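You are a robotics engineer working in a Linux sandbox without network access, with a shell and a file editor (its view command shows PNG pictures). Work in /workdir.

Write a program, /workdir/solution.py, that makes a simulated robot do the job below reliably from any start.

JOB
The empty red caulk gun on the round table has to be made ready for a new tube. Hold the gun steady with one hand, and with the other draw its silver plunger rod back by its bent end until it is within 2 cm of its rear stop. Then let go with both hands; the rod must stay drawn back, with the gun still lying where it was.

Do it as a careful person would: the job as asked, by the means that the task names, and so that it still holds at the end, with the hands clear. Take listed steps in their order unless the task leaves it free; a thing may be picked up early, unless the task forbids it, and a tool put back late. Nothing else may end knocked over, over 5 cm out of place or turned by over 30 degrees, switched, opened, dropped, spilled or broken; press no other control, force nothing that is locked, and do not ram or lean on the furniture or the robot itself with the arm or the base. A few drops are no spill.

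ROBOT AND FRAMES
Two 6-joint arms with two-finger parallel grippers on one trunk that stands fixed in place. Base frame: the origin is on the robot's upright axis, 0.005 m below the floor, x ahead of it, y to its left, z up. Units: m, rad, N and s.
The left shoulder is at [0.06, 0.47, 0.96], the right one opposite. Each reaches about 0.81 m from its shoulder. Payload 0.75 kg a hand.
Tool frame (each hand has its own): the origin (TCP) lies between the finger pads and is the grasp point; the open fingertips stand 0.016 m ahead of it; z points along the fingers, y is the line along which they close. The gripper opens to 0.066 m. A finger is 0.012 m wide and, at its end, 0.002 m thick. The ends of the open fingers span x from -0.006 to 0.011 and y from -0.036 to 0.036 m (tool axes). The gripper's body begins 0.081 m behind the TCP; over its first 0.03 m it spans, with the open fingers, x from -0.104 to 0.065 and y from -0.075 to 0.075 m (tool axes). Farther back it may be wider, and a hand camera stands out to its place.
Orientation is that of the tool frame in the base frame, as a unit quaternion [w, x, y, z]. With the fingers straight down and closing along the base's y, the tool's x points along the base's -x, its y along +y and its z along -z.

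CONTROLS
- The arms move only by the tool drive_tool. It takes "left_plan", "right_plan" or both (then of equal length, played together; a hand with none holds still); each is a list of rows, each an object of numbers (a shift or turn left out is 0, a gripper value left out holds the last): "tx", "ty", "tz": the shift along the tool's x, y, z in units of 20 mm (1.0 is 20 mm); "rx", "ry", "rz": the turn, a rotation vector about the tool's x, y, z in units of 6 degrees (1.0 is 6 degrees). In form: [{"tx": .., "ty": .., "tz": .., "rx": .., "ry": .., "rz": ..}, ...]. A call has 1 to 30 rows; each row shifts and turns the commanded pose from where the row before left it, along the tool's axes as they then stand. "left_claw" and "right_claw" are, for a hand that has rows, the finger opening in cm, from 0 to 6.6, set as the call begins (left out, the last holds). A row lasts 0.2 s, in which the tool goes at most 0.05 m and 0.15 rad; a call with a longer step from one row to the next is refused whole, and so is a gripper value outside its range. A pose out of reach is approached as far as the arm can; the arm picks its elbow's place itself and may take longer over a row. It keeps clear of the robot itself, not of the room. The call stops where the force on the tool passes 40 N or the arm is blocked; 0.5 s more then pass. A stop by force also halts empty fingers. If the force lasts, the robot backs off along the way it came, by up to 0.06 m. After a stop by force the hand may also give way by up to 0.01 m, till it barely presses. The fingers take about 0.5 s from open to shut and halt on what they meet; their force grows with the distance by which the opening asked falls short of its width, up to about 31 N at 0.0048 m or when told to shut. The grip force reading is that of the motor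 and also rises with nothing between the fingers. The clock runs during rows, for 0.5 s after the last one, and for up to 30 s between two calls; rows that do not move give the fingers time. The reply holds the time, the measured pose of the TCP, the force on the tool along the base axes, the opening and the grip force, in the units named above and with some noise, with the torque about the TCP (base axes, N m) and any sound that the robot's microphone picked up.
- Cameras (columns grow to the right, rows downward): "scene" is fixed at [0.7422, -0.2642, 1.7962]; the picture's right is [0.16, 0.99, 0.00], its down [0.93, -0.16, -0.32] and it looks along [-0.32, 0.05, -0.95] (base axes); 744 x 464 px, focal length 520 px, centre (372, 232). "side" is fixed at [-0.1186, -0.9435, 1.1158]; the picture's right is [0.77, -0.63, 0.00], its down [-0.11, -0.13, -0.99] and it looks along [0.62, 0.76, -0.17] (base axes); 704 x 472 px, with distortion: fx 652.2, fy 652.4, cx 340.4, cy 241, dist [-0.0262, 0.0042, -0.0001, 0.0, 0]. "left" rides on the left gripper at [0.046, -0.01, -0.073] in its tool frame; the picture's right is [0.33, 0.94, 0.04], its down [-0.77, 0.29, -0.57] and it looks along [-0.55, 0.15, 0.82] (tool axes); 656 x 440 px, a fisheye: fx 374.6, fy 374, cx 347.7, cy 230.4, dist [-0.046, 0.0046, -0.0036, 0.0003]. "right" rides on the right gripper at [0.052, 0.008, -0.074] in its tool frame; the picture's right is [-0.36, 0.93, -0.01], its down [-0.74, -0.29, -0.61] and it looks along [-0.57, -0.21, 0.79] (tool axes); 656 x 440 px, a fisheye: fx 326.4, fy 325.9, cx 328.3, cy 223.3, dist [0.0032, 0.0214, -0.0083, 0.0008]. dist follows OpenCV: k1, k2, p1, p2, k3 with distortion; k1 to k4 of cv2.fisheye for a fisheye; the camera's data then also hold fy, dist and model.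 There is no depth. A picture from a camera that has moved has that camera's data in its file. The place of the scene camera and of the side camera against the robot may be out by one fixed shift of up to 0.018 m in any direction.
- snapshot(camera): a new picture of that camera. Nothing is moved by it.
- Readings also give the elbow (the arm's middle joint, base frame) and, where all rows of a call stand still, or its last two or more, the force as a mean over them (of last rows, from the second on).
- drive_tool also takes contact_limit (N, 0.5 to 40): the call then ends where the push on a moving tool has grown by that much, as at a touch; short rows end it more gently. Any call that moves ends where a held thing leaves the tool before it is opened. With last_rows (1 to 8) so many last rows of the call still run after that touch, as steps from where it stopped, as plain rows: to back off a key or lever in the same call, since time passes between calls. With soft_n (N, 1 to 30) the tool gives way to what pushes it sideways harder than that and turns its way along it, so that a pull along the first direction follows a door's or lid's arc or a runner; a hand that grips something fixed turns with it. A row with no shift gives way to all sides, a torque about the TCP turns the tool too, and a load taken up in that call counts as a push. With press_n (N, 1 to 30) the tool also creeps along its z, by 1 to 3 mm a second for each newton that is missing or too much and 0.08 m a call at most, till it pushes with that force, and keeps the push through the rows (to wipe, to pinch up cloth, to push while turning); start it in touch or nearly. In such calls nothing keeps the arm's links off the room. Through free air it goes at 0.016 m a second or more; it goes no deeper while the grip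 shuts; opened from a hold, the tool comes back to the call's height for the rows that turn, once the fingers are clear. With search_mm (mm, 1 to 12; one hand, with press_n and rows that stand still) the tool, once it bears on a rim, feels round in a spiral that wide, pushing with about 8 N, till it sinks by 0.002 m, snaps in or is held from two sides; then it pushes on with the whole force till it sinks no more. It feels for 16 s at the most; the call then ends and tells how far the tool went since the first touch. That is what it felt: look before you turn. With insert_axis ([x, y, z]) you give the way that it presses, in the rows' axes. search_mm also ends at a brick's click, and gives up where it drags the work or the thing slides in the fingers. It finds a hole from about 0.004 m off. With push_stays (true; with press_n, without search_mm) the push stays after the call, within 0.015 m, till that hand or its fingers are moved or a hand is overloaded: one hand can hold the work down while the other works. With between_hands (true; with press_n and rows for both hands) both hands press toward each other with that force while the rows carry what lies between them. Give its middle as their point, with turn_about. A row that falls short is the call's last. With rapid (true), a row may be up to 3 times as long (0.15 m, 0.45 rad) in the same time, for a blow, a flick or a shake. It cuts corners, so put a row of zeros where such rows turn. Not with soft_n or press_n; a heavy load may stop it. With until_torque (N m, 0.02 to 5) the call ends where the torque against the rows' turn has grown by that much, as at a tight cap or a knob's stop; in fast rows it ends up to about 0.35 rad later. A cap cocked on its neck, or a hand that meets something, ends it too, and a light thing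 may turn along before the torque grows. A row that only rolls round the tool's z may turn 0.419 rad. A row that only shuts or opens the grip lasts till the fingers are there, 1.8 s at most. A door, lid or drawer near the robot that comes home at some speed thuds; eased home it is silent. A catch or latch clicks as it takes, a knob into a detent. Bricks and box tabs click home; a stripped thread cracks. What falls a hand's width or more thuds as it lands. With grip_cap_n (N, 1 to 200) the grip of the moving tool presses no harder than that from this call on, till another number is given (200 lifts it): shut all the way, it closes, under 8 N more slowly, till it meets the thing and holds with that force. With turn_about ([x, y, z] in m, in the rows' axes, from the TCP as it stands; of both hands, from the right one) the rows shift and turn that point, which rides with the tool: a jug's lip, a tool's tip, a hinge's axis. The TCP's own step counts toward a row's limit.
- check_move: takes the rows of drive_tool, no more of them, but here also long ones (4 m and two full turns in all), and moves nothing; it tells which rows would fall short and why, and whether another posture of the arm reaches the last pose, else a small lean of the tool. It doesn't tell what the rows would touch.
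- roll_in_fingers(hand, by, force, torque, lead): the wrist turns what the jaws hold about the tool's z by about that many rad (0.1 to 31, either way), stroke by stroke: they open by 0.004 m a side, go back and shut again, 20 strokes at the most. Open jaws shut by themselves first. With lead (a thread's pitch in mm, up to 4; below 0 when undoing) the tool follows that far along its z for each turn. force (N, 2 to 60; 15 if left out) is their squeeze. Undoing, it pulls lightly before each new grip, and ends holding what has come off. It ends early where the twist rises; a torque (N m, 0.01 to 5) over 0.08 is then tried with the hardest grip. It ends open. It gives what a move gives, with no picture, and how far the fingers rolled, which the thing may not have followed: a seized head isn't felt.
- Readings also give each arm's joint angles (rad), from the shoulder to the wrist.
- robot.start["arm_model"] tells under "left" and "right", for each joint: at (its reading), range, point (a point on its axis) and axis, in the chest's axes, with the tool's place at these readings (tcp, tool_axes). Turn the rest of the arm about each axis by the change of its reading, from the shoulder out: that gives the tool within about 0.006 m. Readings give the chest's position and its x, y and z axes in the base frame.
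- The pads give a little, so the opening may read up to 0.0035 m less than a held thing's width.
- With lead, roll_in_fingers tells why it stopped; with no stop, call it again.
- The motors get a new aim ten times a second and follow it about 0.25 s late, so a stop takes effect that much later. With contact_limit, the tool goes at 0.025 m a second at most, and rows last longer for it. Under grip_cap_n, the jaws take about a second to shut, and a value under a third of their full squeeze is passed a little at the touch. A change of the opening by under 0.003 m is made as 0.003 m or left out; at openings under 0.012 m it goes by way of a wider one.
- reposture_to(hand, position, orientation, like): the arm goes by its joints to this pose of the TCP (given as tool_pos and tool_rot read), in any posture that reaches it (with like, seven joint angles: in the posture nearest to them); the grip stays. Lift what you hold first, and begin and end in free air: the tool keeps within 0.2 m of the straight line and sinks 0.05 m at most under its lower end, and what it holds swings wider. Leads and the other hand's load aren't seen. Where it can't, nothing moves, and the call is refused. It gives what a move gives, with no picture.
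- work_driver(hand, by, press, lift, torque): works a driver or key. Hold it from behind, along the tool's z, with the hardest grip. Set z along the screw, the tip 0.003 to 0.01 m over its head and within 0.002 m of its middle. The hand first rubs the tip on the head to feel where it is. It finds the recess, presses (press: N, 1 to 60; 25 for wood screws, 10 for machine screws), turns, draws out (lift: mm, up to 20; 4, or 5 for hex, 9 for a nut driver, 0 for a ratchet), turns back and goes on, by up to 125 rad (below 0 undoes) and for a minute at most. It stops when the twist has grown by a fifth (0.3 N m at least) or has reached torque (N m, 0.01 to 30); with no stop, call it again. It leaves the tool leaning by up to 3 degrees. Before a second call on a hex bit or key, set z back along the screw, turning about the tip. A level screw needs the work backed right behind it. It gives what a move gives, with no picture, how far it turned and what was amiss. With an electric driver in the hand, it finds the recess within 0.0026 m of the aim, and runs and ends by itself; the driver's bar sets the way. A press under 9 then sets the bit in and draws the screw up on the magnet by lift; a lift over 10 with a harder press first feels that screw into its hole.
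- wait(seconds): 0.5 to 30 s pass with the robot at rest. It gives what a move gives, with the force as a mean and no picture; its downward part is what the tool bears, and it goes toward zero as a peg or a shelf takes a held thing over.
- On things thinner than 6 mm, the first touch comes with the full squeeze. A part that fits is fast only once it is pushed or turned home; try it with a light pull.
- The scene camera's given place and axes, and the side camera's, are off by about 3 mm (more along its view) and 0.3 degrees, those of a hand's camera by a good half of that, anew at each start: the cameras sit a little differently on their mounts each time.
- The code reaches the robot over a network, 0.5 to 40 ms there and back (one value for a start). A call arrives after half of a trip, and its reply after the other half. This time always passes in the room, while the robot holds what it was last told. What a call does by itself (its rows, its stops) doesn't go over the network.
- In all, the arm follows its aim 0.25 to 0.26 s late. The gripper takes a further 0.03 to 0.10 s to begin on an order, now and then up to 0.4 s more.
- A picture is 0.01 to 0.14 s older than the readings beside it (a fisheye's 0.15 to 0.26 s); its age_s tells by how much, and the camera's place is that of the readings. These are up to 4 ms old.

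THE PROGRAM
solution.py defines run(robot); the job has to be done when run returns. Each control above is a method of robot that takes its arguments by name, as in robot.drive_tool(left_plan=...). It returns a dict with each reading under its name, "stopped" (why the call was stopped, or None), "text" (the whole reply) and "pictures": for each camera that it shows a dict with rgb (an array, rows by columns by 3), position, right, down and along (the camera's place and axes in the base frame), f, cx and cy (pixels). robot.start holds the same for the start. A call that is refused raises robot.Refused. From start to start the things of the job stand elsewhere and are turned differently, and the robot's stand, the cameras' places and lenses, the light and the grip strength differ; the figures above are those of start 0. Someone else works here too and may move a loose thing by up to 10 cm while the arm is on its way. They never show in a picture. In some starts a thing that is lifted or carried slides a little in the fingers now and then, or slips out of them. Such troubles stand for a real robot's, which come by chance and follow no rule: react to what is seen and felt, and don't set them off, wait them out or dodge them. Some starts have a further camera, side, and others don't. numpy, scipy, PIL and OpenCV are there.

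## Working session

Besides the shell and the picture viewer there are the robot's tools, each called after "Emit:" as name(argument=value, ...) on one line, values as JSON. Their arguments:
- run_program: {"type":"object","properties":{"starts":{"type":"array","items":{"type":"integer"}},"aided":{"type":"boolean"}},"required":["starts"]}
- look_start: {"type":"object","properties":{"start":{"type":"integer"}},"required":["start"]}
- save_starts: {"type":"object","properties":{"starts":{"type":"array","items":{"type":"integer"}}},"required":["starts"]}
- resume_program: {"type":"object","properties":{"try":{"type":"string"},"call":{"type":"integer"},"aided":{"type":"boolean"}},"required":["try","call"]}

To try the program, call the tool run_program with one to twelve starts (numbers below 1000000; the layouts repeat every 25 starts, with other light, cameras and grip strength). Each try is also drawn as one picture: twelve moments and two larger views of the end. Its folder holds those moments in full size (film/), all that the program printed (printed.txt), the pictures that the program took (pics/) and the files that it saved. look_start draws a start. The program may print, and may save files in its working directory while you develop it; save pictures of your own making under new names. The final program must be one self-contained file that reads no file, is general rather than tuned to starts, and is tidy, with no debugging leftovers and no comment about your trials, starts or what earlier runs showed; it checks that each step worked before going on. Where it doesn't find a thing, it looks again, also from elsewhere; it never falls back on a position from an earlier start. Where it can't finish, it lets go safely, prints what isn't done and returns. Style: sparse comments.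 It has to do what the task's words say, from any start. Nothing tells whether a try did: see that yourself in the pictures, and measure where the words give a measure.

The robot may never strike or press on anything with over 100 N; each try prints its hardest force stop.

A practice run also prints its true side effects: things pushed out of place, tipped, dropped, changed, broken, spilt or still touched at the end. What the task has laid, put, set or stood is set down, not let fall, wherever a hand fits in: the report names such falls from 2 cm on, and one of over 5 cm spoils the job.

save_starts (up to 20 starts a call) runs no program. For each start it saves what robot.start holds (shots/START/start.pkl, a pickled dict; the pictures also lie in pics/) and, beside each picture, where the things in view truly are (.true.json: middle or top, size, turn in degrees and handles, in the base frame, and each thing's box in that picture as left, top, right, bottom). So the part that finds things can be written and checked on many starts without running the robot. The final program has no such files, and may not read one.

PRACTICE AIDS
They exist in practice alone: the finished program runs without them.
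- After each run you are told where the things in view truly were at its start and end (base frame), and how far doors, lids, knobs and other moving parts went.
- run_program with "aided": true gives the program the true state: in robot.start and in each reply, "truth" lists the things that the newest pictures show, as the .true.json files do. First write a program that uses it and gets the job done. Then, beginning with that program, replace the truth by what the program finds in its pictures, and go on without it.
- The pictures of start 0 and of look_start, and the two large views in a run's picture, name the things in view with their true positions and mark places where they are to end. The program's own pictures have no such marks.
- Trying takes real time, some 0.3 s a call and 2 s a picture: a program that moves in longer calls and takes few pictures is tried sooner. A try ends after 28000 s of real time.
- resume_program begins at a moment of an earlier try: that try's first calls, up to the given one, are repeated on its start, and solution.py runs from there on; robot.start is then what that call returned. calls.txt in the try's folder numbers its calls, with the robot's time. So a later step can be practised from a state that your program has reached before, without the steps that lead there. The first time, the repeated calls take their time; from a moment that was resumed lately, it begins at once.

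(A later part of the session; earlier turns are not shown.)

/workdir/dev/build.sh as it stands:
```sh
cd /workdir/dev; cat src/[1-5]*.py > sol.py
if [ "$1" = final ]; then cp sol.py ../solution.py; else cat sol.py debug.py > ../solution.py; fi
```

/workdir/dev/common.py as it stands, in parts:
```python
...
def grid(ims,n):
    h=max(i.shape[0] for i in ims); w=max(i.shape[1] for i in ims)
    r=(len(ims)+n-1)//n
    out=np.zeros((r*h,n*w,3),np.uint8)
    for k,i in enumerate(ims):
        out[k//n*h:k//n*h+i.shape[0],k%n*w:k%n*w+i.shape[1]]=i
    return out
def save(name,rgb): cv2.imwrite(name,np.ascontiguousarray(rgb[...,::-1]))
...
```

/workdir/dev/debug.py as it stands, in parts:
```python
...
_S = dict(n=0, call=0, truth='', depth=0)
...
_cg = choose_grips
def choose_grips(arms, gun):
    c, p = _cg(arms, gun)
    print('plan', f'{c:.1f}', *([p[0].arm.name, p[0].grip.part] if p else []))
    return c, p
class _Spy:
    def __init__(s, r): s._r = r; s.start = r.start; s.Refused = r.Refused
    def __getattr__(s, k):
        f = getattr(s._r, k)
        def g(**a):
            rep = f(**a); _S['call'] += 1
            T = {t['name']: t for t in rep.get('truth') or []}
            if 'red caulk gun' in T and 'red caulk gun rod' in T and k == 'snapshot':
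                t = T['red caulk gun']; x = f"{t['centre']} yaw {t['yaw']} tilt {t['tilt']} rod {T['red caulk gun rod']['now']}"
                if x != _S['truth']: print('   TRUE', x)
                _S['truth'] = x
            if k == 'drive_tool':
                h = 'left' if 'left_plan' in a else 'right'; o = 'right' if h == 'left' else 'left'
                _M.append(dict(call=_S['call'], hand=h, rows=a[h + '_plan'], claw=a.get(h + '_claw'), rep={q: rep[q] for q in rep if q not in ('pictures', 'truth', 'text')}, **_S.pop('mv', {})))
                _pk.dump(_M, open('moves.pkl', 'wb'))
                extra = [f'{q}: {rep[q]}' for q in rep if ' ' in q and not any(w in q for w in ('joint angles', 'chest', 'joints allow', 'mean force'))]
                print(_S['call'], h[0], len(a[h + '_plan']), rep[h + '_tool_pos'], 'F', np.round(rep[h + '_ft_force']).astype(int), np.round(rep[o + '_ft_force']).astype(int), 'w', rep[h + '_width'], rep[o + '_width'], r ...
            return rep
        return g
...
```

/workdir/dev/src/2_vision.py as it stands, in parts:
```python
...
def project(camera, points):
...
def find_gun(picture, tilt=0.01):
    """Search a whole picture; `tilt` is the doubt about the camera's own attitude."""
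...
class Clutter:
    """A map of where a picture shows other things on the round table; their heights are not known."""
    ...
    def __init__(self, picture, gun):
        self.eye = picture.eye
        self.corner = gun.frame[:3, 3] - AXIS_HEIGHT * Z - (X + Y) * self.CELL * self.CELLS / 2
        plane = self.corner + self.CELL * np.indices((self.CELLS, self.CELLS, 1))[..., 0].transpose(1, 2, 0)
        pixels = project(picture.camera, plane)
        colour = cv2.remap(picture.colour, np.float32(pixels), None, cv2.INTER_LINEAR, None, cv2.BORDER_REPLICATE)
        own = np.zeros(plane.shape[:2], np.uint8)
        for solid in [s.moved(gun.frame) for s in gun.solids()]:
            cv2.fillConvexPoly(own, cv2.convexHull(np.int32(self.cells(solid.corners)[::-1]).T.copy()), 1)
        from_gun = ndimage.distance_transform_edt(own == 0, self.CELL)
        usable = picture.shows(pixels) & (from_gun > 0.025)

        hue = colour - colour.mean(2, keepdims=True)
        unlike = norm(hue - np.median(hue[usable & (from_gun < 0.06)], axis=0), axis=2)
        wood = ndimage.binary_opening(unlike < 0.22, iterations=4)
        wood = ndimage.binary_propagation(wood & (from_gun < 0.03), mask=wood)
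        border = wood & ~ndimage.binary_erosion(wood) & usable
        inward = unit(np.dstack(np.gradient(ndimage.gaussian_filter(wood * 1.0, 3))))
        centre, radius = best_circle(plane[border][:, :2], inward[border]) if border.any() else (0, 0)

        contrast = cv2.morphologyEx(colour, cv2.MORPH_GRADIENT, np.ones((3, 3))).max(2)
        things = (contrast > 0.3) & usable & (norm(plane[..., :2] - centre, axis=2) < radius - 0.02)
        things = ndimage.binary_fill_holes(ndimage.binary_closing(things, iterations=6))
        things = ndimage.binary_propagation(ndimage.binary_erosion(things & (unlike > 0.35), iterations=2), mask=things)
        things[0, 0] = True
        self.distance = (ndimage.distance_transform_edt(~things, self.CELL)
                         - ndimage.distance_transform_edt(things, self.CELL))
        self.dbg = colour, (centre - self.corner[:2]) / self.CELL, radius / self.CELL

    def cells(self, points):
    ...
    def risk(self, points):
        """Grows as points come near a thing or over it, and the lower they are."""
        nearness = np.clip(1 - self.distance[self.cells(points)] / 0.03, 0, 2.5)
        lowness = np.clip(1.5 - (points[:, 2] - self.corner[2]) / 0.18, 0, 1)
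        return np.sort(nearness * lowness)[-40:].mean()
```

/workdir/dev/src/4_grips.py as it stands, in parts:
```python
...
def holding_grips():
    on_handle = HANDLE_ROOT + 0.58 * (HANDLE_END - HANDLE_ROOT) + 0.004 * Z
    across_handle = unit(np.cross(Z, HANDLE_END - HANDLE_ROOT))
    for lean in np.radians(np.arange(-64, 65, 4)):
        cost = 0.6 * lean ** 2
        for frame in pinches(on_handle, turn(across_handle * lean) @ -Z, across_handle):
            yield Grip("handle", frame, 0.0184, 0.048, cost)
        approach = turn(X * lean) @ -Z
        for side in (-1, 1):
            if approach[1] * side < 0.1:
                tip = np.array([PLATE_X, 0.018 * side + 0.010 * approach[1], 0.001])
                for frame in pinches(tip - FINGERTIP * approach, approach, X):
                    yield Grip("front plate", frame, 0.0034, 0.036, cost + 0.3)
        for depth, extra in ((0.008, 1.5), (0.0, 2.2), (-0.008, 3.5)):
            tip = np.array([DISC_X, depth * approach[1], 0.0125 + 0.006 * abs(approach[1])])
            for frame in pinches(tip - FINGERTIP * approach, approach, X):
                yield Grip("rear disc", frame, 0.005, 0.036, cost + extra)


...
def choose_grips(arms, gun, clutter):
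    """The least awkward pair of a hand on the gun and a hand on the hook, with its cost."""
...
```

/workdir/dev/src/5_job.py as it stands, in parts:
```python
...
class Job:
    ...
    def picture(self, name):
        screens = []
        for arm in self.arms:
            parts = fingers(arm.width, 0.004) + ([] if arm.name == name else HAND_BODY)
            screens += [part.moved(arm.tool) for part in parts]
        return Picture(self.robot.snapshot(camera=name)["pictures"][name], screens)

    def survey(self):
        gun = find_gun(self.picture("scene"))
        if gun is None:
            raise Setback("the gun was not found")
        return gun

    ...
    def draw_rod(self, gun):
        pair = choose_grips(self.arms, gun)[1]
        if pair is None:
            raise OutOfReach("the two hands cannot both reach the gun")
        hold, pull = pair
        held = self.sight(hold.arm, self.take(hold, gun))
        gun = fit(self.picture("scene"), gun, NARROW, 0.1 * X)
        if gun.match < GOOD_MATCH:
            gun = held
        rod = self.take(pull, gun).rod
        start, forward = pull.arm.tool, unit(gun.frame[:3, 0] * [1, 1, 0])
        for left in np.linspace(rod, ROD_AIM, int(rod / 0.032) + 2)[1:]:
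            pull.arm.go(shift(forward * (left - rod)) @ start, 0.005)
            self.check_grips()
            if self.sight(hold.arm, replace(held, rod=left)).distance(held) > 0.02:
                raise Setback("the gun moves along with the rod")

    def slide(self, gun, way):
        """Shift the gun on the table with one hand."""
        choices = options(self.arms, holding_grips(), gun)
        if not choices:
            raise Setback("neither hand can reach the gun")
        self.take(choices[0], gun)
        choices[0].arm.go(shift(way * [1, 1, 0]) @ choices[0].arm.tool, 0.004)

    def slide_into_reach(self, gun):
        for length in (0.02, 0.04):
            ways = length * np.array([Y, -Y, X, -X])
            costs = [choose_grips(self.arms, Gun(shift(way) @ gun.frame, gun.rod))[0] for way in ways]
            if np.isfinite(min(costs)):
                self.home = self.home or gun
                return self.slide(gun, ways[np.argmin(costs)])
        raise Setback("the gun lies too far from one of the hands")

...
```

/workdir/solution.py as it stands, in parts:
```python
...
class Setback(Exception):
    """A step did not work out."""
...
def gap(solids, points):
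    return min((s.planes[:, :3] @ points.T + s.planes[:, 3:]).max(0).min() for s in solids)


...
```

View /tmp/a.jpg

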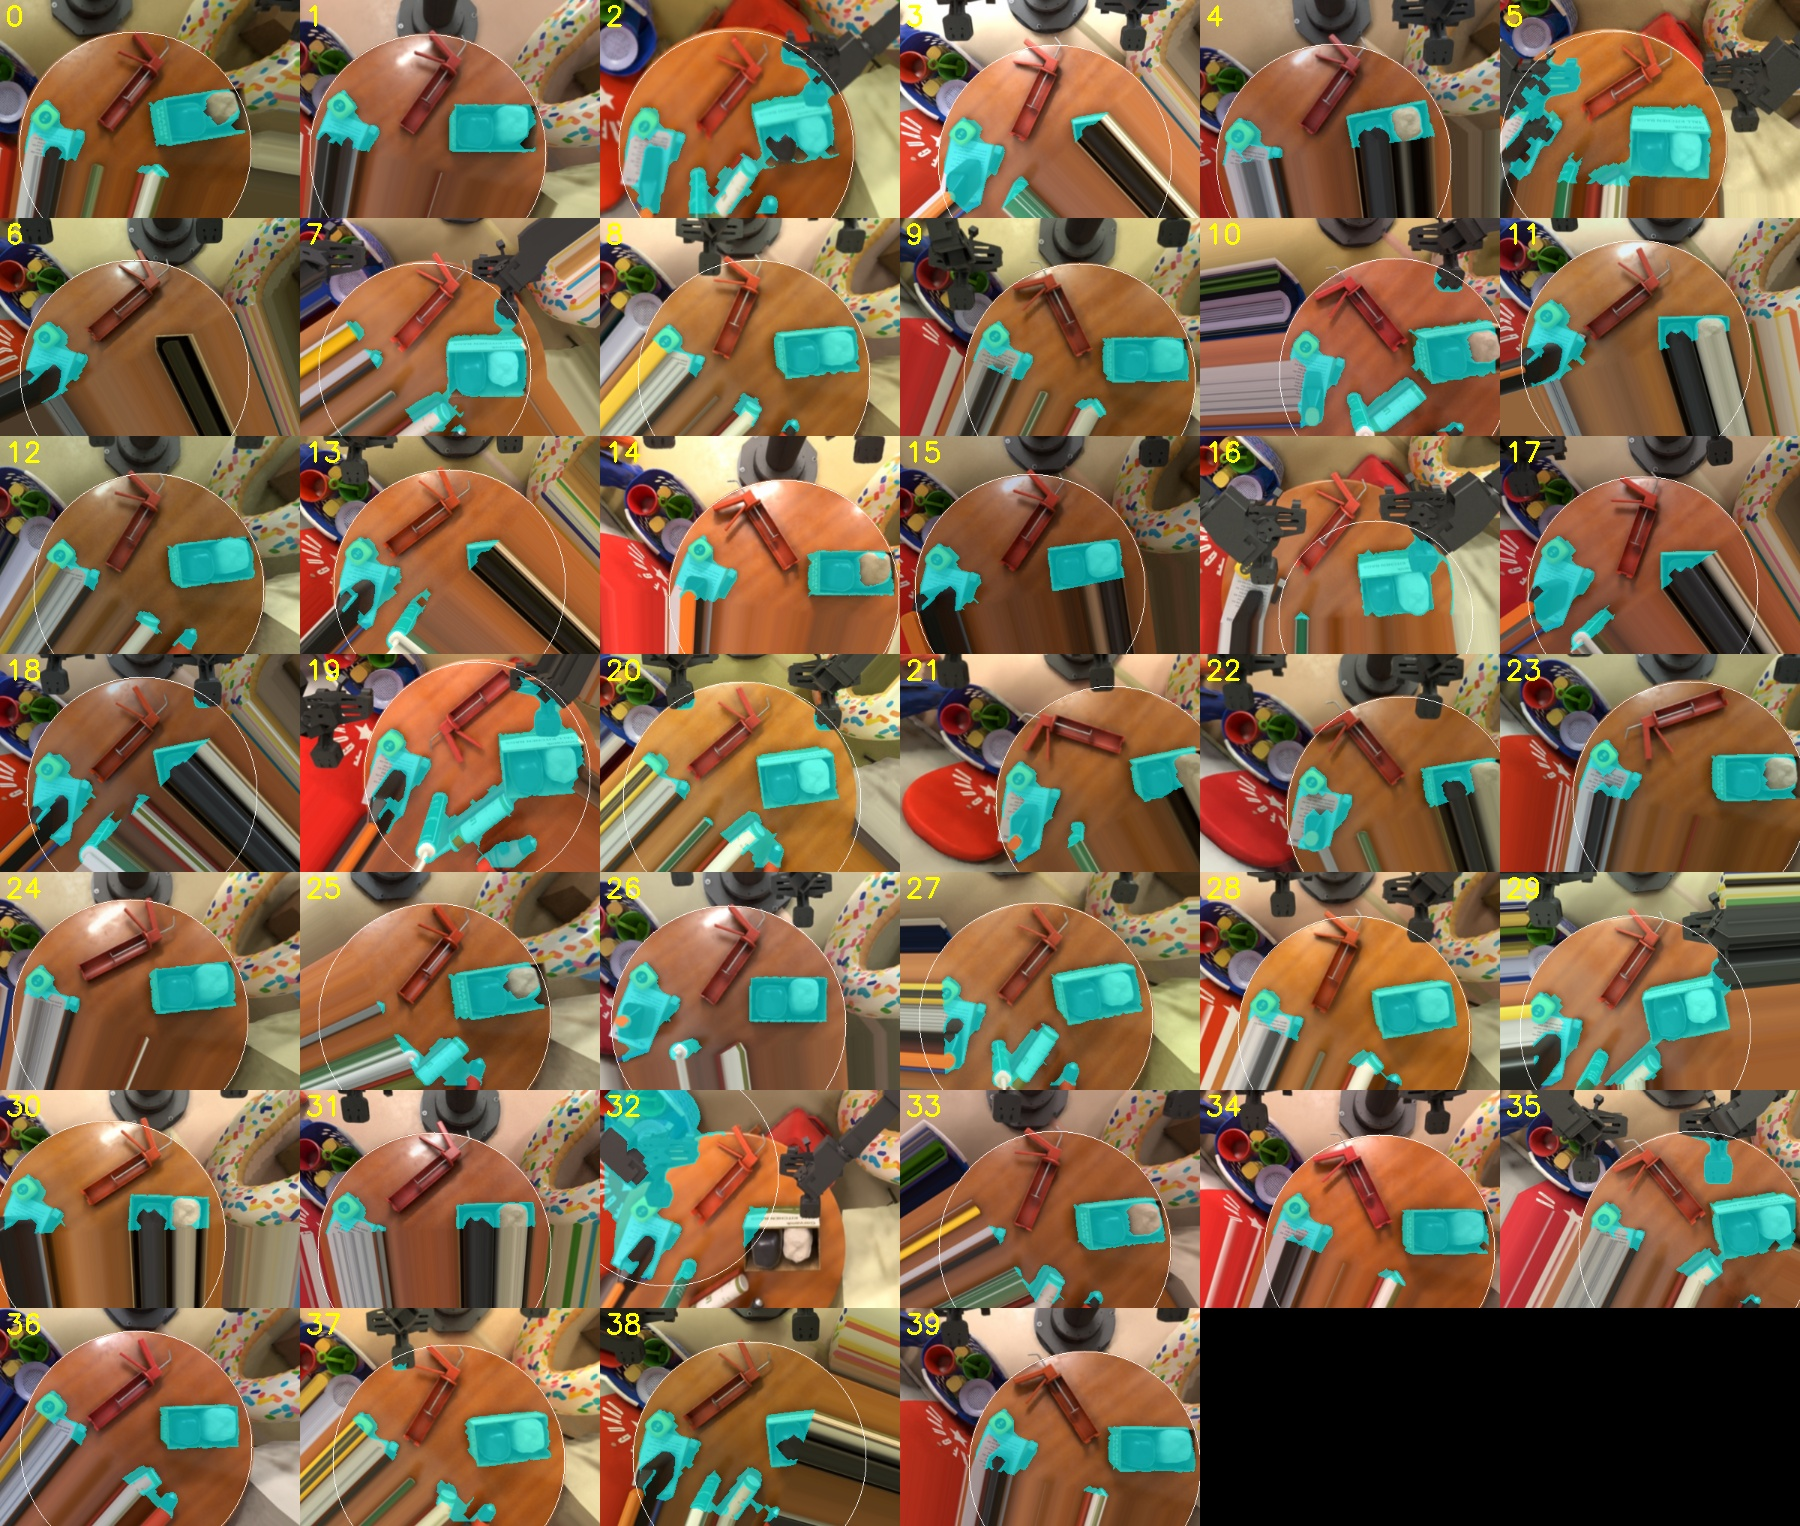

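```bash
cd /workdir/dev; python3 - <<'E'
s=open('src/2_vision.py').read()
s=s.replace("        self.dbg = colour, (centre - self.corner[:2]) / self.CELL, radius / self.CELL\n","")
open('src/2_vision.py','w').write(s)
s=open('src/4_grips.py').read()
s=s.replace("HANDLE_ROOT + 0.58 *","HANDLE_ROOT + 0.75 *")
open('src/4_grips.py','w').write(s)
s=open('src/5_job.py').read()
s=s.replace('''        gun = find_gun(self.picture("scene"))
        if gun is None:
            raise Setback("the gun was not found")
''','''        picture = self.picture("scene")
        gun = find_gun(picture)
        if gun is None:
            raise Setback("the gun was not found")
        self.clutter = Clutter(picture, gun)
''')
s=s.replace("choose_grips(self.arms, gun)","choose_grips(self.arms, gun, self.clutter)").replace("holding_grips(), gun)","holding_grips(), gun, self.clutter)").replace("gun.rod))[0]","gun.rod), self.clutter)[0]")
open('src/5_job.py','w').write(s)
s=open('debug.py').read()
s=s.replace("def choose_grips(arms, gun):\n    c, p = _cg(arms, gun)","def choose_grips(arms, gun, cl):\n    c, p = _cg(arms, gun, cl)")
s=s.replace("[p[0].arm.name, p[0].grip.part]","[p[0].arm.name, p[0].grip.part, f'gap {gap(p[0].solids, p[1].swept):.3f} risk {cl.risk(p[0].swept):.1f} {cl.risk(p[1].swept):.1f}']")
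s=s.replace("class _Spy:","""_ci = Clutter.__init__
def _cl(self, picture, gun):
    _ci(self, picture, gun)
    px = project(picture.camera, self.corner + self.CELL * np.indices((self.CELLS, self.CELLS, 1))[..., 0].transpose(1, 2, 0))
    im = cv2.remap(picture.camera['rgb'], np.float32(px), None, 1); m = self.distance < 0; im[m] = im[m] * .4 + [0, 150, 150]
    cv2.imwrite(f"clutter{_S['call']:03d}.jpg", im[..., ::-1])
Clutter.__init__ = _cl
class _Spy:""")
open('debug.py','w').write(s)
E
sh build.sh; python3 -c "import ast;ast.parse(open('../solution.py').read())"
```

```text
(no output)
```

Emit:
run_program(starts=[51,52,54,56,58,59,60,62,64,67], aided=true)

```text
start 51: the program ran to its end; ended at 205 s after 139 calls; force stops 0; side effects: none; picture: runs/008_start51/film.png
truly, at the start (base frame, m): red caulk gun middle [0.526, -0.086, 0.759], turned -35.0 degrees; red caulk gun rod middle [0.507, -0.021, 0.759], slid to 0.12 (shut 0.0, open 0.16); red caulk gun trigger middle [0.447, -0.064, 0.759], turned to -0.0 degrees (shut 0.0, open 24.0); rag bundle middle [0.666, 0.168, 0.813]; tape measure middle [0.6, -0.347, 0.747], turned -50.0 degrees; rag box middle [0.677, 0.12, 0.795], turned -90.0 degrees; trash bag roll middle [0.682, 0.07, 0.808], turned -90.0 degrees; lid middle [0.744, -0.347, 0.953], turned -12.0 degrees; chuck key middle [0.703, -0.261, 0.737], turned 150.0 degrees; motor oil bottle middle [0.744, -0.347, 0.845], turned -12.0 degrees
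truly, at the end (base frame, m): red caulk gun middle [0.528, -0.086, 0.759], turned -35.0 degrees; red caulk gun rod middle [0.416, 0.044, 0.759], slid to 0.0062 (shut 0.0, open 0.16); tape measure middle [0.6, -0.347, 0.747], turned -50.0 degrees; red caulk gun trigger middle [0.449, -0.064, 0.759], turned to -0.0 degrees (shut 0.0, open 24.0); lid middle [0.744, -0.347, 0.953], turned -12.0 degrees
truly, parts that move: red caulk gun rod slides from 0 (shut) to 160 (open) mm: 120 at the start, 6.2 to 126.5 on the way, 6.2 at the end; red caulk gun trigger turns from 0 (shut) to 24 (open) degrees: -0 at the start, -0 to -0 on the way, -0 at the end
plan 3.1 right handle gap 0.030 risk 0.0 0.1
SETBACK the left hand has no proper hold of the hook
plan 3.1 right handle gap 0.032 risk 0.0 0.0
SETBACK the left hand has no proper hold of the hook
plan 3.1 right handle gap 0.032 risk 0.0 0.0
SETBACK the left hand has no proper hold of the hook
plan 3.1 right handle gap 0.032 risk 0.0 0.0
done 0.006

start 52: the program ran to its end; ended at 62 s after 46 calls; force stops 0; side effects: none; picture: runs/008_start52/film.png
truly, at the start (base frame, m): red caulk gun middle [0.592, -0.026, 0.763], turned -40.0 degrees; red caulk gun rod middle [0.578, 0.039, 0.763], slid to 0.12 (shut 0.0, open 0.16); red caulk gun trigger middle [0.515, 0.002, 0.763], turned to -0.0 degrees (shut 0.0, open 24.0); rag bundle middle [0.685, 0.24, 0.816]; trash bag roll middle [0.718, 0.147, 0.81], turned -79.0 degrees; rag box middle [0.704, 0.195, 0.797], turned -80.0 degrees
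truly, at the end (base frame, m): red caulk gun middle [0.592, -0.024, 0.763], turned -39.0 degrees; red caulk gun rod middle [0.494, 0.109, 0.763], slid to 0.0127 (shut 0.0, open 0.16); rag bundle middle [0.685, 0.24, 0.816]
truly, parts that move: red caulk gun rod slides from 0 (shut) to 160 (open) mm: 120 at the start, 12.7 to 123.7 on the way, 12.7 at the end; red caulk gun trigger turns from 0 (shut) to 24 (open) degrees: -0 at the start, -0 to -0 on the way, -0 at the end
plan 2.1 right handle gap 0.033 risk 0.0 0.0
done 0.012

start 54: the program ran to its end; ended at 117 s after 72 calls; force stops 2, the hardest at 40 N; side effects: none; picture: runs/008_start54/film.png
truly, at the start (base frame, m): red caulk gun middle [0.511, 0.012, 0.757], turned -35.0 degrees; red caulk gun rod middle [0.492, 0.076, 0.763], slid to 0.12 (shut 0.0, open 0.16); red caulk gun trigger middle [0.433, 0.034, 0.75], turned to -0.0 degrees (shut 0.0, open 24.0); rag bundle middle [0.64, 0.261, 0.817]; trash bag roll middle [0.676, 0.168, 0.812], turned -78.0 degrees; rag box middle [0.661, 0.217, 0.799], turned -78.0 degrees
truly, at the end (base frame, m): red caulk gun middle [0.513, 0.012, 0.757], turned -35.0 degrees; red caulk gun rod middle [0.403, 0.139, 0.761], slid to 0.0107 (shut 0.0, open 0.16); rag bundle middle [0.64, 0.261, 0.817]; red caulk gun trigger middle [0.434, 0.034, 0.75], turned to -0.0 degrees (shut 0.0, open 24.0)
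truly, parts that move: red caulk gun rod slides from 0 (shut) to 160 (open) mm: 120 at the start, 10.7 to 121.9 on the way, 10.7 at the end; red caulk gun trigger turns from 0 (shut) to 24 (open) degrees: -0 at the start, -0 to -0 on the way, -0 at the end
plan 2.7 right handle gap 0.032 risk 0.0 0.1
SETBACK the right arm was stopped: stopped in row 1 (right hand): the force on the tool passed its limit at 40 N (the readings are from after the stop); the commanded pose is now the measured one
plan 2.6 right handle gap 0.032 risk 0.0 0.1
SETBACK the right arm was stopped: stopped in row 1 (right hand): the force on the tool passed its limit at 40 N (the readings are from after the stop); the commanded pose is now the measured one
plan 2.8 right handle gap 0.032 risk 0.0 0.1
done 0.012

start 56: the program ran to its end; ended at 133 s after 87 calls; force stops 3, the hardest at 50 N; side effects: none; picture: runs/008_start56/film.png
truly, at the start (base frame, m): red caulk gun middle [0.506, -0.156, 0.744], turned -49.0 degrees; red caulk gun rod middle [0.503, -0.089, 0.751], slid to 0.12 (shut 0.0, open 0.16); red caulk gun trigger middle [0.436, -0.115, 0.738], turned to -0.0 degrees (shut 0.0, open 24.0); rag bundle middle [0.688, 0.124, 0.804]; rag box middle [0.7, 0.077, 0.783], turned -88.0 degrees; trash bag roll middle [0.706, 0.029, 0.796], turned -87.0 degrees; tape measure middle [0.643, -0.393, 0.739], turned -48.0 degrees; lid middle [0.787, -0.388, 0.942], turned -10.0 degrees; chuck key middle [0.743, -0.303, 0.729], turned 152.0 degrees
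truly, at the end (base frame, m): red caulk gun middle [0.511, -0.165, 0.744], turned -50.0 degrees; red caulk gun rod middle [0.437, -0.012, 0.748], slid to 0.0081 (shut 0.0, open 0.16); red caulk gun trigger middle [0.441, -0.123, 0.738], turned to -0.0 degrees (shut 0.0, open 24.0); tape measure middle [0.643, -0.393, 0.739], turned -48.0 degrees
truly, parts that move: red caulk gun rod slides from 0 (shut) to 160 (open) mm: 120 at the start, 8.1 to 120.3 on the way, 8.1 at the end; red caulk gun trigger turns from 0 (shut) to 24 (open) degrees: -0 at the start, -0 to -0 on the way, -0 at the end
plan 3.3 right handle gap 0.024 risk 0.0 0.0
SETBACK the right arm was stopped: stopped in row 1 (right hand): the force on the tool passed its limit at 48 N (the readings are from after the stop); the commanded pose is now the measured one
plan 3.3 right handle gap 0.024 risk 0.0 0.0
SETBACK the right arm was stopped: stopped in row 1 (right hand): the force on the tool passed its limit at 50 N (the readings are from after the stop); the commanded pose is now the measured one
plan 3.3 right handle gap 0.024 risk 0.0 0.0
SETBACK the right arm was stopped: stopped in row 1 (right hand): the force on the tool passed its limit at 45 N (the readings are from after the stop); the commanded pose is now the measured one
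plan 3.3 right handle gap 0.024 risk 0.0 0.0
done 0.008

start 58: the program ran to its end; ended at 65 s after 42 calls; force stops 0; side effects: none; picture: runs/008_start58/film.png
truly, at the start (base frame, m): red caulk gun middle [0.549, -0.114, 0.759], turned -24.0 degrees; red caulk gun rod middle [0.517, -0.054, 0.759], slid to 0.12 (shut 0.0, open 0.16); red caulk gun trigger middle [0.467, -0.108, 0.759], turned to -0.0 degrees (shut 0.0, open 24.0)
truly, at the end (base frame, m): red caulk gun middle [0.549, -0.112, 0.759], turned -23.0 degrees; red caulk gun rod middle [0.412, -0.008, 0.759], slid to 0.0065 (shut 0.0, open 0.16); red caulk gun trigger middle [0.467, -0.107, 0.759], turned to -0.0 degrees (shut 0.0, open 24.0); rag bundle middle [0.673, 0.206, 0.812]
truly, parts that move: red caulk gun rod slides from 0 (shut) to 160 (open) mm: 120 at the start, 6.5 to 120 on the way, 6.5 at the end; red caulk gun trigger turns from 0 (shut) to 24 (open) degrees: -0 at the start, -0 to -0 on the way, -0 at the end
plan 3.6 right handle gap 0.033 risk 0.0 0.0
done 0.006

start 59: the program ran to its end; ended at 328 s after 213 calls; force stops 0; side effects: none; picture: runs/008_start59/film.png
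truly, at the start (base frame, m): red caulk gun middle [0.52, -0.188, 0.765], turned 26.0 degrees; red caulk gun rod middle [0.454, -0.174, 0.765], slid to 0.12 (shut 0.0, open 0.16); red caulk gun trigger middle [0.462, -0.247, 0.765], turned to -0.0 degrees (shut 0.0, open 24.0); tape measure middle [0.581, -0.371, 0.752], turned -49.0 degrees; lid middle [0.725, -0.37, 0.941], turned -11.0 degrees; trash bag roll middle [0.657, 0.049, 0.81], turned -89.0 degrees; motor oil bottle middle [0.725, -0.37, 0.842], turned -11.0 degrees; rag bundle middle [0.642, 0.145, 0.818]; rag box middle [0.652, 0.097, 0.798], turned -89.0 degrees; chuck key middle [0.683, -0.284, 0.743], turned 151.0 degrees; service leaflet middle [0.709, -0.39, 0.735], its own corners [[0.642, -0.288, 0.735], [0.591, -0.418, 0.735], [0.777, -0.492, 0.735], [0.828, -0.361, 0.735]], 100% lying open
truly, at the end (base frame, m): red caulk gun middle [0.508, -0.196, 0.765], turned 25.0 degrees; red caulk gun rod middle [0.354, -0.22, 0.765], slid to 0.023 (shut 0.0, open 0.16); red caulk gun trigger middle [0.449, -0.253, 0.765], turned to -0.0 degrees (shut 0.0, open 24.0); tape measure middle [0.581, -0.371, 0.752], turned -49.0 degrees; lid middle [0.725, -0.37, 0.941], turned -11.0 degrees; rag bundle middle [0.642, 0.145, 0.818]
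truly, parts that move: red caulk gun rod slides from 0 (shut) to 160 (open) mm: 120 at the start, 7.9 to 120 on the way, 23 at the end; red caulk gun trigger turns from 0 (shut) to 24 (open) degrees: -0 at the start, -0 to -0 on the way, -0 at the end
plan 9.1 left rear disc gap 0.032 risk 0.0 0.2
plan 7.1 left rear disc gap 0.044 risk 0.0 0.0
SETBACK the right hand does not see the gun where it was
plan 7.2 left rear disc gap 0.042 risk 0.0 0.0
SETBACK the right hand does not see the gun where it was
plan 7.3 left rear disc gap 0.042 risk 0.0 0.0
SETBACK the right hand does not see the gun where it was
plan 7.3 left rear disc gap 0.042 risk 0.0 0.0
SETBACK the right hand does not see the gun where it was
plan 7.4 left rear disc gap 0.042 risk 0.0 0.0
SETBACK the right hand does not see the gun where it was
Not done: the right hand does not see the gun where it was

start 60: the program ran to its end; ended at 332 s after 212 calls; force stops 0; side effects: caulk gun red was pushed out of place; picture: runs/008_start60/film.png
truly, at the start (base frame, m): red caulk gun middle [0.565, -0.091, 0.758], turned 39.0 degrees; red caulk gun rod middle [0.498, -0.092, 0.758], slid to 0.12 (shut 0.0, open 0.16); red caulk gun trigger middle [0.523, -0.161, 0.758], turned to -0.0 degrees (shut 0.0, open 24.0); tape measure middle [0.658, -0.265, 0.746], turned -41.0 degrees; lid middle [0.8, -0.242, 0.944], turned -3.0 degrees
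truly, at the end (base frame, m): red caulk gun middle [0.567, -0.142, 0.751], turned 17.0 degrees; red caulk gun rod middle [0.494, -0.122, 0.757], slid to 0.1092 (shut 0.0, open 0.16); red caulk gun trigger middle [0.501, -0.191, 0.745], turned to -0.0 degrees (shut 0.0, open 24.0); rag bundle middle [0.639, 0.254, 0.811]
truly, parts that move: red caulk gun rod slides from 0 (shut) to 160 (open) mm: 120 at the start, 109 to 120.4 on the way, 109.2 at the end; red caulk gun trigger turns from 0 (shut) to 24 (open) degrees: -0 at the start, -0 to -0 on the way, -0 at the end
plan 4.1 left rear disc gap 0.035 risk 0.0 0.0
SETBACK the right hand has no proper hold of the hook
plan 4.1 left rear disc gap 0.035 risk 0.0 0.0
SETBACK the right hand has no proper hold of the hook
plan 4.0 left rear disc gap 0.036 risk 0.0 0.0
SETBACK the right hand has no proper hold of the hook
plan 4.0 left rear disc gap 0.036 risk 0.0 0.0
SETBACK the right hand has no proper hold of the hook
plan 4.0 left rear disc gap 0.036 risk 0.0 0.0
SETBACK the right hand has no proper hold of the hook
plan 4.1 left rear disc gap 0.036 risk 0.0 0.0
SETBACK the right hand has no proper hold of the hook
Not done: the right hand has no proper hold of the hook

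start 62: the program ran to its end; ended at 59 s after 44 calls; force stops 0; side effects: none; picture: runs/008_start62/film.png
truly, at the start (base frame, m): red caulk gun middle [0.552, -0.145, 0.763], turned -31.0 degrees; red caulk gun rod middle [0.528, -0.082, 0.763], slid to 0.12 (shut 0.0, open 0.16); red caulk gun trigger middle [0.472, -0.129, 0.763], turned to -0.0 degrees (shut 0.0, open 24.0); rag bundle middle [0.668, 0.163, 0.816]; trash bag roll middle [0.693, 0.069, 0.807], turned -83.0 degrees; rag box middle [0.683, 0.116, 0.794], turned -83.0 degrees; tape measure middle [0.663, -0.357, 0.751], turned -43.0 degrees
truly, at the end (base frame, m): red caulk gun middle [0.548, -0.144, 0.763], turned -32.0 degrees; red caulk gun rod middle [0.427, -0.018, 0.763], slid to 0.0033 (shut 0.0, open 0.16); red caulk gun trigger middle [0.468, -0.126, 0.763], turned to -0.0 degrees (shut 0.0, open 24.0); tape measure middle [0.663, -0.357, 0.751], turned -43.0 degrees
truly, parts that move: red caulk gun rod slides from 0 (shut) to 160 (open) mm: 120 at the start, 3.3 to 120 on the way, 3.3 at the end; red caulk gun trigger turns from 0 (shut) to 24 (open) degrees: -0 at the start, -0 to -0 on the way, -0 at the end
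plan 3.9 right handle gap 0.027 risk 0.0 0.0
done 0.002

start 64: the program ran to its end; ended at 132 s after 77 calls; force stops 0; side effects: none; picture: runs/008_start64/film.png
truly, at the start (base frame, m): red caulk gun middle [0.541, -0.175, 0.754], turned 33.0 degrees; red caulk gun rod middle [0.474, -0.169, 0.754], slid to 0.12 (shut 0.0, open 0.16); red caulk gun trigger middle [0.491, -0.24, 0.754], turned to -0.0 degrees (shut 0.0, open 24.0); tape measure middle [0.594, -0.353, 0.743], turned -50.0 degrees; lid middle [0.738, -0.354, 0.95], turned -12.0 degrees; trash bag roll middle [0.676, 0.066, 0.799], turned -90.0 degrees; rag bundle middle [0.662, 0.162, 0.807]; rag box middle [0.671, 0.114, 0.786], turned -90.0 degrees
truly, at the end (base frame, m): red caulk gun middle [0.54, -0.174, 0.754], turned 32.0 degrees; red caulk gun rod middle [0.384, -0.221, 0.754], slid to 0.0151 (shut 0.0, open 0.16); red caulk gun trigger middle [0.488, -0.237, 0.754], turned to -0.0 degrees (shut 0.0, open 24.0); tape measure middle [0.594, -0.353, 0.743], turned -50.0 degrees; lid middle [0.738, -0.354, 0.95], turned -12.0 degrees
truly, parts that move: red caulk gun rod slides from 0 (shut) to 160 (open) mm: 120 at the start, 5.3 to 120 on the way, 15.1 at the end; red caulk gun trigger turns from 0 (shut) to 24 (open) degrees: -0 at the start, -0 to -0 on the way, -0 at the end
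plan inf
SETBACK the two hands cannot both reach the gun
plan 6.2 left rear disc gap 0.036 risk 0.0 0.0
plan inf
plan inf
plan 7.3 left rear disc gap 0.037 risk 0.0 0.0
plan 6.3 left rear disc gap 0.036 risk 0.0 0.0
done 0.014

start 67: the program ran to its end; ended at 64 s after 42 calls; force stops 0; side effects: none; picture: runs/008_start67/film.png
truly, at the start (base frame, m): red caulk gun middle [0.558, -0.114, 0.753], turned -19.0 degrees; red caulk gun rod middle [0.522, -0.058, 0.753], slid to 0.12 (shut 0.0, open 0.16); red caulk gun trigger middle [0.476, -0.115, 0.753], turned to -0.0 degrees (shut 0.0, open 24.0); tape measure middle [0.639, -0.35, 0.741], turned -49.0 degrees; lid middle [0.783, -0.348, 0.931], turned -11.0 degrees; chuck key middle [0.741, -0.262, 0.731], turned 151.0 degrees; motor oil bottle middle [0.783, -0.348, 0.831], turned -11.0 degrees; service leaflet middle [0.768, -0.368, 0.724], its own corners [[0.7, -0.267, 0.724], [0.649, -0.398, 0.724], [0.836, -0.469, 0.724], [0.886, -0.338, 0.723]], 100% lying open; rag bundle middle [0.694, 0.166, 0.807]
truly, at the end (base frame, m): red caulk gun middle [0.56, -0.113, 0.753], turned -18.0 degrees; red caulk gun rod middle [0.424, -0.024, 0.753], slid to 0.0159 (shut 0.0, open 0.16); red caulk gun trigger middle [0.478, -0.114, 0.753], turned to -0.0 degrees (shut 0.0, open 24.0); tape measure middle [0.639, -0.35, 0.741], turned -49.0 degrees
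truly, parts that move: red caulk gun rod slides from 0 (shut) to 160 (open) mm: 120 at the start, 15.9 to 122.8 on the way, 15.9 at the end; red caulk gun trigger turns from 0 (shut) to 24 (open) degrees: -0 at the start, -0 to -0 on the way, -0 at the end
plan 3.5 right handle gap 0.036 risk 0.0 0.0
done 0.014
```

```bash
cd /workdir/runs; for s in 51 60; do echo == $s; grep -B4 -m2 SETBACK 008_start$s/log.txt | cut -c1-130; done; echo; for s in 54 56; do echo == $s; grep -B8 -m1 SETBACK 008_start$s/log.txt| cut -c1-130; done; echo == 59; awk '/^plan/{n++} n==1' 008_start59/log.txt | tail -32 | cut -c1-130;  grep -B6 -m1 SETBACK 008_start59/log.txt | cut -c1-130; echo == 60; grep -E "TRUE|plan" 008_start60/log.txt | head -24
```

```text
== 51
23 l 5 [0.3965, 0.0414, 0.7548] F [-12  11   7] [-7 -8  7] w 0.032 0.0197 
24  fit m 0.67 rod 0.1190 [ 0.4708 -0.0016  0.756 ] [  0.7  -2.8 -37.2] len 676
   miss [-2.6 -2.8 -0.6] [ 0.6 -1.1 -0.2] 
25 l 5 [0.3945, 0.0394, 0.7544] F [-10   9   6] [-6 -9  7] w 0.0032 0.0197 
SETBACK the left hand has no proper hold of the hook
--
54 l 5 [0.3969, 0.0393, 0.7544] F [-11  10   8] [-5 -7  8] w 0.032 0.0197 
55  fit m 0.64 rod 0.1225 [ 0.4723 -0.0016  0.7537] [  0.   -2.7 -36.5] len 551
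   miss [ 0.7 -1.9 -0.7] [-1.1 -0.6  0.3] 
56 l 5 [0.3965, 0.0388, 0.7545] F [-14  12   6] [-6 -9  9] w 0.0034 0.0197 
SETBACK the left hand has no proper hold of the hook
== 60
23 r 5 [0.4101, -0.1936, 0.7618] F [-8 -5  7] [-9 13  6] w 0.0319 0.0057 
24  fit m 0.72 rod 0.1209 [ 0.4685 -0.1242  0.7598] [-0.6 -2.5 38.7] len 535
   miss [ 0.1 -0.4 -3.1] [0.2 1.  0.4] 
25 r 5 [0.41, -0.1935, 0.7612] F [-6 -4  5] [-8 14  7] w 0.0034 0.0057 
SETBACK the right hand has no proper hold of the hook
--
58 r 2 [0.4066, -0.192, 0.7565] F [0 3 4] [-1  2  6] w 0.0315 0.0057 
59  fit m 0.72 rod 0.1219 [ 0.468  -0.1251  0.7597] [-0.5 -2.7 38.8] len 378
   miss [0.7 3.5 2.3] [-0.4  0.1  0.7] 
60 r 5 [0.4067, -0.1925, 0.7565] F [0 1 5] [-2  2  5] w 0.0023 0.0057 
SETBACK the right hand has no proper hold of the hook

== 54
   miss [ 1.9  3.2 -2.4] [-1.   0.5 -0.2] 
9 r 6 [0.3629, 0.0293, 0.7729] F [ -6 -12  10] [12 -6  5] w 0.0479 0.066 
10  fit m 0.69 rod 0.1211 [0.464  0.0927 0.7584] [  9.9  -1.8 -36.3] len 884
   miss [ 0.5 -0.1 -1.3] [-0.   0.1 -0.5] 
11 r 5 [0.3833, 0.0474, 0.751] F [ -8 -15  14] [11 -6  6] w 0.0481 0.066 
12  fit m 0.64 rod 0.1211 [0.466  0.0944 0.7599] [ 10.6  -2.9 -36.1] len 791
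   miss [-3.7  0.8 -3.5] [-0.3  0.5  0.8] 
13 r 5 [0.3853, 0.0468, 0.7506] F [-1  1  0] [2 0 1] w 0.0224 0.066 stopped in row 1 (right hand): the force on the tool passed it
SETBACK the right arm was stopped: stopped in row 1 (right hand): the force on the tool passed its limit at 40 N (the readings are
== 56
   miss [-3.8  3.  -3.6] [-0.4  0.1  0.3] 
9 r 5 [0.362, -0.084, 0.7691] F [-5 -6  7] [12 -6  3] w 0.0479 0.0659 
10  fit m 0.57 rod 0.1203 [ 0.4671 -0.0479  0.7529] [ 12.4  -2.4 -48.4] len 1009
   miss [-3.2  0.9 -1.6] [-1.3  0.6  0.6] 
11 r 5 [0.3764, -0.0763, 0.7393] F [-11 -13  18] [12 -7  3] w 0.0482 0.0659 
12  fit m 0.55 rod 0.1203 [ 0.465  -0.0477  0.7511] [ 11.2  -0.5 -48.2] len 1010
   miss [-2.9 -1.2 -0.5] [ 1.7 -1.9 -0.8] 
13 r 5 [0.3812, -0.0796, 0.7396] F [2 2 0] [ 0  0 -1] w 0.0281 0.0659 stopped in row 1 (right hand): the force on the tool passed 
SETBACK the right arm was stopped: stopped in row 1 (right hand): the force on the tool passed its limit at 48 N (the readings are
== 59
23 r 8 [0.3778, -0.2674, 0.8276] F [4 0 6] [ 10 -13  -1] w 0.066 0.0056 
24  fit m 0.74 rod 0.1197 [ 0.4144 -0.1931  0.7645] [-1.4  0.9 27.2] len 881
   miss [-0.2  3.3  0. ] [-0.4  0.3  0.2] 
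25 r 5 [0.3607, -0.2572, 0.7979] F [-2 -2  3] [ 10 -12  -1] w 0.032 0.0056 
26  fit m 0.72 rod 0.1198 [ 0.4116 -0.1921  0.764 ] [-1.5  0.9 27.4] len 935
   miss [-0.3  3.1 -1. ] [ 0.  -0.2 -0.1] 
27 r 5 [0.342, -0.2462, 0.7698] F [3 1 4] [ 10 -14   0] w 0.032 0.0056 
28  fit m 0.51 rod 0.1196 [ 0.4089 -0.1903  0.7638] [-1.   1.1 27.9] len 1004
   miss [-0.2  2.1 -2.2] [-0.7  0.   0.6] 
29 r 5 [0.3417, -0.2467, 0.7689] F [-4 -2  3] [  9 -13   0] w 0.005 0.0056 
30 r 7 [0.3177, -0.2587, 0.7693] F [ 14   7 -13] [ 10 -13   0] w 0.005 0.0056 
   TRUE [0.519, -0.19, 0.765] yaw 25.0 tilt 0 rod 0.0924
31  fit m 0.55 rod 0.0926 [ 0.3963 -0.2     0.7662] [-4.6 -6.4 21.7] len 1852
32 r 8 [0.2922, -0.2713, 0.7694] F [ 14   8 -14] [  8 -12   0] w 0.005 0.0056 
   TRUE [0.519, -0.19, 0.765] yaw 25.0 tilt 0 rod 0.0641
33  fit m 0.52 rod 0.0637 [ 0.3962 -0.2001  0.7664] [-4.5 -6.4 21.5] len 1816
34 r 8 [0.2669, -0.2837, 0.7699] F [ 13   5 -14] [  9 -12   0] w 0.005 0.0056 
   TRUE [0.519, -0.19, 0.765] yaw 25.0 tilt 0 rod 0.0363
35  fit m 0.56 rod 0.0364 [ 0.3962 -0.2001  0.7662] [-2.9 -6.2 21.5] len 1798
36 r 8 [0.2403, -0.296, 0.7699] F [ 14   3 -14] [  8 -12   0] w 0.005 0.0056 
   TRUE [0.518, -0.19, 0.765] yaw 25.0 tilt 0 rod 0.0079
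37  fit m 0.62 rod 0.0074 [ 0.3958 -0.1996  0.7666] [-2.8 -6.2 21.1] len 1673
38 r 5 [0.2397, -0.2956, 0.7706] F [ 7  2 -9] [  8 -11   0] w 0.0319 0.0056 
39 r 8 [0.2624, -0.3088, 0.8134] F [ -3   1 -10] [  8 -12  -1] w 0.0319 0.0056 
40 r 5 [0.2617, -0.3091, 0.9128] F [  0  -1 -10] [  9 -12   1] w 0.0319 0.0056 
41 r 17 [0.3195, -0.353, 1.0412] F [ 1  1 -8] [  9 -11   0] w 0.0659 0.0056 
42 l 5 [0.4052, -0.1812, 0.7966] F [-3  2 -2] [ 1 -1 -9] w 0.0356 0.0659 
43 l 8 [0.3886, -0.1457, 0.8191] F [ 13 -24  -8] [ 1  0 -9] w 0.0356 0.0659 
44 l 5 [0.3851, -0.147, 0.9223] F [-1  1 -9] [ 1  0 -9] w 0.0356 0.0659 
45 l 20 [0.316, 0.3558, 1.0409] F [11 -6  2] [ 2 -1 -9] w 0.0656 0.0659 
   TRUE [0.518, -0.19, 0.765] yaw 25.0 tilt 0 rod 0.0195
46  fit m 0.80 rod 0.0200 [ 0.4219 -0.1929  0.7757] [-2.3  0.2 25.4] len 983
65  fit m 0.61 rod 0.0202 [ 0.4099 -0.1972  0.7576] [-3.   1.3 26.5] len 516
66 r 8 [0.282, -0.3232, 0.8227] F [3 0 6] [ 14 -17   0] w 0.0659 0.0056 
67  fit m 0.49 rod 0.0200 [ 0.4042 -0.1964  0.76  ] [-3.1  0.7 27.2] len 557
   miss [-3.2 -4.2 -2.4] [ 0.3 -0.   1.2] 
68 r 5 [0.2619, -0.3119, 0.7927] F [3 2 5] [ 14 -15  -1] w 0.0319 0.0056 
69  fit m 0.29 rod 0.0202 [ 0.4076 -0.1913  0.7568] [-2.5  1.1 27.3] len 261
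SETBACK the right hand does not see the gun where it was
== 60
   TRUE [0.565, -0.091, 0.758] yaw 39.0 tilt 0 rod 0.12
plan 4.1 left rear disc gap 0.035 risk 0.0 0.0
   TRUE [0.564, -0.092, 0.758] yaw 40.0 tilt 0 rod 0.12
   TRUE [0.564, -0.091, 0.758] yaw 40.0 tilt 0 rod 0.1204
plan 4.1 left rear disc gap 0.035 risk 0.0 0.0
   TRUE [0.564, -0.092, 0.758] yaw 40.0 tilt 0 rod 0.1204
   TRUE [0.564, -0.093, 0.758] yaw 40.0 tilt 0 rod 0.1171
plan 4.0 left rear disc gap 0.036 risk 0.0 0.0
   TRUE [0.561, -0.095, 0.758] yaw 40.0 tilt 0 rod 0.1171
   TRUE [0.561, -0.096, 0.758] yaw 40.0 tilt 0 rod 0.1143
plan 4.0 left rear disc gap 0.036 risk 0.0 0.0
   TRUE [0.561, -0.096, 0.758] yaw 40.0 tilt 0 rod 0.1161
plan 4.0 left rear disc gap 0.036 risk 0.0 0.0
   TRUE [0.562, -0.096, 0.758] yaw 40.0 tilt 0 rod 0.1161
   TRUE [0.563, -0.1, 0.758] yaw 40.0 tilt 0 rod 0.1129
plan 4.1 left rear disc gap 0.036 risk 0.0 0.0
   TRUE [0.564, -0.1, 0.758] yaw 40.0 tilt 0 rod 0.1129
   TRUE [0.563, -0.1, 0.759] yaw 40.0 tilt 1 rod 0.1129
   TRUE [0.559, -0.101, 0.771] yaw 41.0 tilt 8 rod 0.1129
   TRUE [0.566, -0.099, 0.762] yaw 39.0 tilt 4 rod 0.1129
```

```bash
cd /workdir/runs; awk '/^plan/{n++} n==6' 008_start60/log.txt | cut -c1-120 | tail -52; cd ../dev; python3 -c "
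from common import *
ims=[cv2.imread(f'/workdir/runs/008_start{s}/fit{n:03d}.jpg')[...,::-1] for s,n in ((54,12),(56,12),(59,37),(59,69))]
save('/tmp/a.jpg',grid(ims,2))"
```

```text
177  fit m 0.78 rod 0.1132 [ 0.4592 -0.1339  0.7619] [-1.   2.3 41.9] len 1918
178 l 8 [0.4393, -0.0854, 0.8448] F [ 2 -2  5] [ 5  1 -6] w 0.0657 0.0661 
179  fit m 0.81 rod 0.1130 [ 0.4607 -0.1311  0.7606] [-1.   2.6 42. ] len 2152
   miss [-2.1 -3.6 -0.9] [0.  0.1 0.5] 
180 l 5 [0.455, -0.0984, 0.818] F [-5  8  5] [ 4  2 -8] w 0.0357 0.0661 
181  fit m 0.70 rod 0.1130 [ 0.4619 -0.1302  0.7596] [-0.7  2.5 41.9] len 2247
   miss [-5.6 -1.6 -3. ] [-0.  -1.1 -0.5] 
182 l 2 [0.4539, -0.0963, 0.8115] F [-7  8  4] [ 4  1 -7] w 0.0357 0.0661 
183  fit m 0.70 rod 0.1126 [ 0.4621 -0.1298  0.7611] [-1.5  2.6 42.3] len 2138
   miss [ 0.9 -0.9  1.6] [0.4 0.6 0.2] 
184 l 5 [0.4728, -0.1154, 0.7908] F [-6 10  8] [ 4  0 -6] w 0.0357 0.0661 
   TRUE [0.564, -0.1, 0.758] yaw 40.0 tilt 0 rod 0.1129
185  fit m 0.70 rod 0.1132 [ 0.4633 -0.1304  0.7604] [-1.8  2.7 41.6] len 2279
   miss [-4.1  0.4 -1. ] [-0.6 -0.3 -0.1] 
186 l 2 [0.4703, -0.1165, 0.7906] F [  8 -17   6] [ 3  1 -7] w 0.0357 0.0661 
   TRUE [0.563, -0.1, 0.759] yaw 40.0 tilt 1 rod 0.1129
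187  fit m 0.67 rod 0.1132 [ 0.4623 -0.1276  0.7609] [-1.4  2.9 41. ] len 2223
   miss [-4.6 -3.5  0.8] [-0.3 -0.9 -1.1] 
188 l 2 [0.4661, -0.115, 0.7883] F [ 0 -6  6] [ 4  0 -6] w 0.0361 0.0661 
   TRUE [0.559, -0.101, 0.771] yaw 41.0 tilt 8 rod 0.1129
189  fit m 0.67 rod 0.1134 [ 0.4575 -0.127   0.7598] [-3.7 -1.7 40.2] len 2325
   miss [-2.9 -0.6  2.7] [ 2.9  2.2 -3.5] 
190 l 5 [0.4731, -0.1101, 0.7908] F [ 2 -4  9] [ 4  0 -7] w 0.0057 0.0661 
   TRUE [0.566, -0.099, 0.762] yaw 39.0 tilt 4 rod 0.1129
191  fit m 0.71 rod 0.1131 [ 0.4651 -0.1255  0.7603] [-5.5  2.  40.7] len 2153
192  fit m 0.83 rod 0.1138 [ 0.4639 -0.1248  0.7698] [-1.   0.7 39.4] len 1066
193 r 18 [0.413, -0.2558, 0.9326] F [-12  -3   2] [ 1 -4  9] w 0.0661 0.0057 
194 r 5 [0.4046, -0.2586, 0.8768] F [2 1 5] [ 2 -4 10] w 0.0661 0.0057 
195  fit m 0.77 rod 0.1132 [ 0.4732 -0.1282  0.764 ] [-4.8 -2.1 37.5] len 934
196 r 7 [0.4098, -0.2334, 0.8237] F [ 2 -2  6] [ 2 -4  9] w 0.0661 0.0057 
197  fit m 0.72 rod 0.1131 [ 0.4727 -0.1322  0.7616] [-5.  -2.3 37.8] len 1101
   miss [-5.7 -3.4  2. ] [-0.1 -0.1  0.2] 
198 r 5 [0.4089, -0.2225, 0.7932] F [ 3 -1  6] [ 2 -4  9] w 0.0319 0.0057 
199  fit m 0.65 rod 0.1138 [ 0.4711 -0.1342  0.7602] [-5.8 -1.9 37.9] len 961
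   miss [-1.2 -3.3 -0.9] [ 0.6 -0.3  0.3] 
200 r 5 [0.4105, -0.2046, 0.763] F [-8 -6  6] [ 3 -4 10] w 0.0319 0.0057 
201  fit m 0.74 rod 0.1140 [ 0.4699 -0.1316  0.7595] [-4.9 -2.7 38.6] len 544
   miss [ 0.4 -5.4 -3.7] [0.4 1.1 0.7] 
202 r 2 [0.4016, -0.202, 0.7594] F [1 1 5] [ 2 -5  9] w 0.0319 0.0057 
203  fit m 0.72 rod 0.1143 [ 0.4697 -0.1314  0.7597] [-4.5 -2.8 38.4] len 395
   miss [-1.1  3.4  0.7] [-0.8  0.1 -0.4] 
204 r 5 [0.4012, -0.2023, 0.7591] F [5 0 4] [ 2 -4 10] w 0.003 0.0057 
SETBACK the right hand has no proper hold of the hook
205 r 5 [0.401, -0.2028, 0.7589] F [1 0 0] [ 2 -4  9] w 0.0319 0.0057 
206 r 8 [0.402, -0.2304, 0.8012] F [ 10   5 -10] [ 2 -4  8] w 0.0319 0.0057 
207 r 5 [0.4051, -0.2318, 0.9043] F [  0   0 -10] [ 1 -4  8] w 0.0319 0.0057 
208 r 20 [0.3188, -0.3521, 1.0408] F [ 2  0 -8] [ 2 -4  9] w 0.0661 0.0057 
209 l 5 [0.4734, -0.1098, 0.791] F [  6 -10   8] [ 2  1 -8] w 0.0357 0.0661 
210 l 8 [0.4396, -0.0779, 0.7856] F [ 12 -18  -9] [ 3  0 -8] w 0.0357 0.0661 
211 l 5 [0.4401, -0.0786, 0.8876] F [-1  0 -8] [ 3  0 -8] w 0.0357 0.0661 
212 l 19 [0.315, 0.3572, 1.0436] F [11 -5  3] [ 4  0 -8] w 0.0657 0.0661 
Not done: the right hand has no proper hold of the hook
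```

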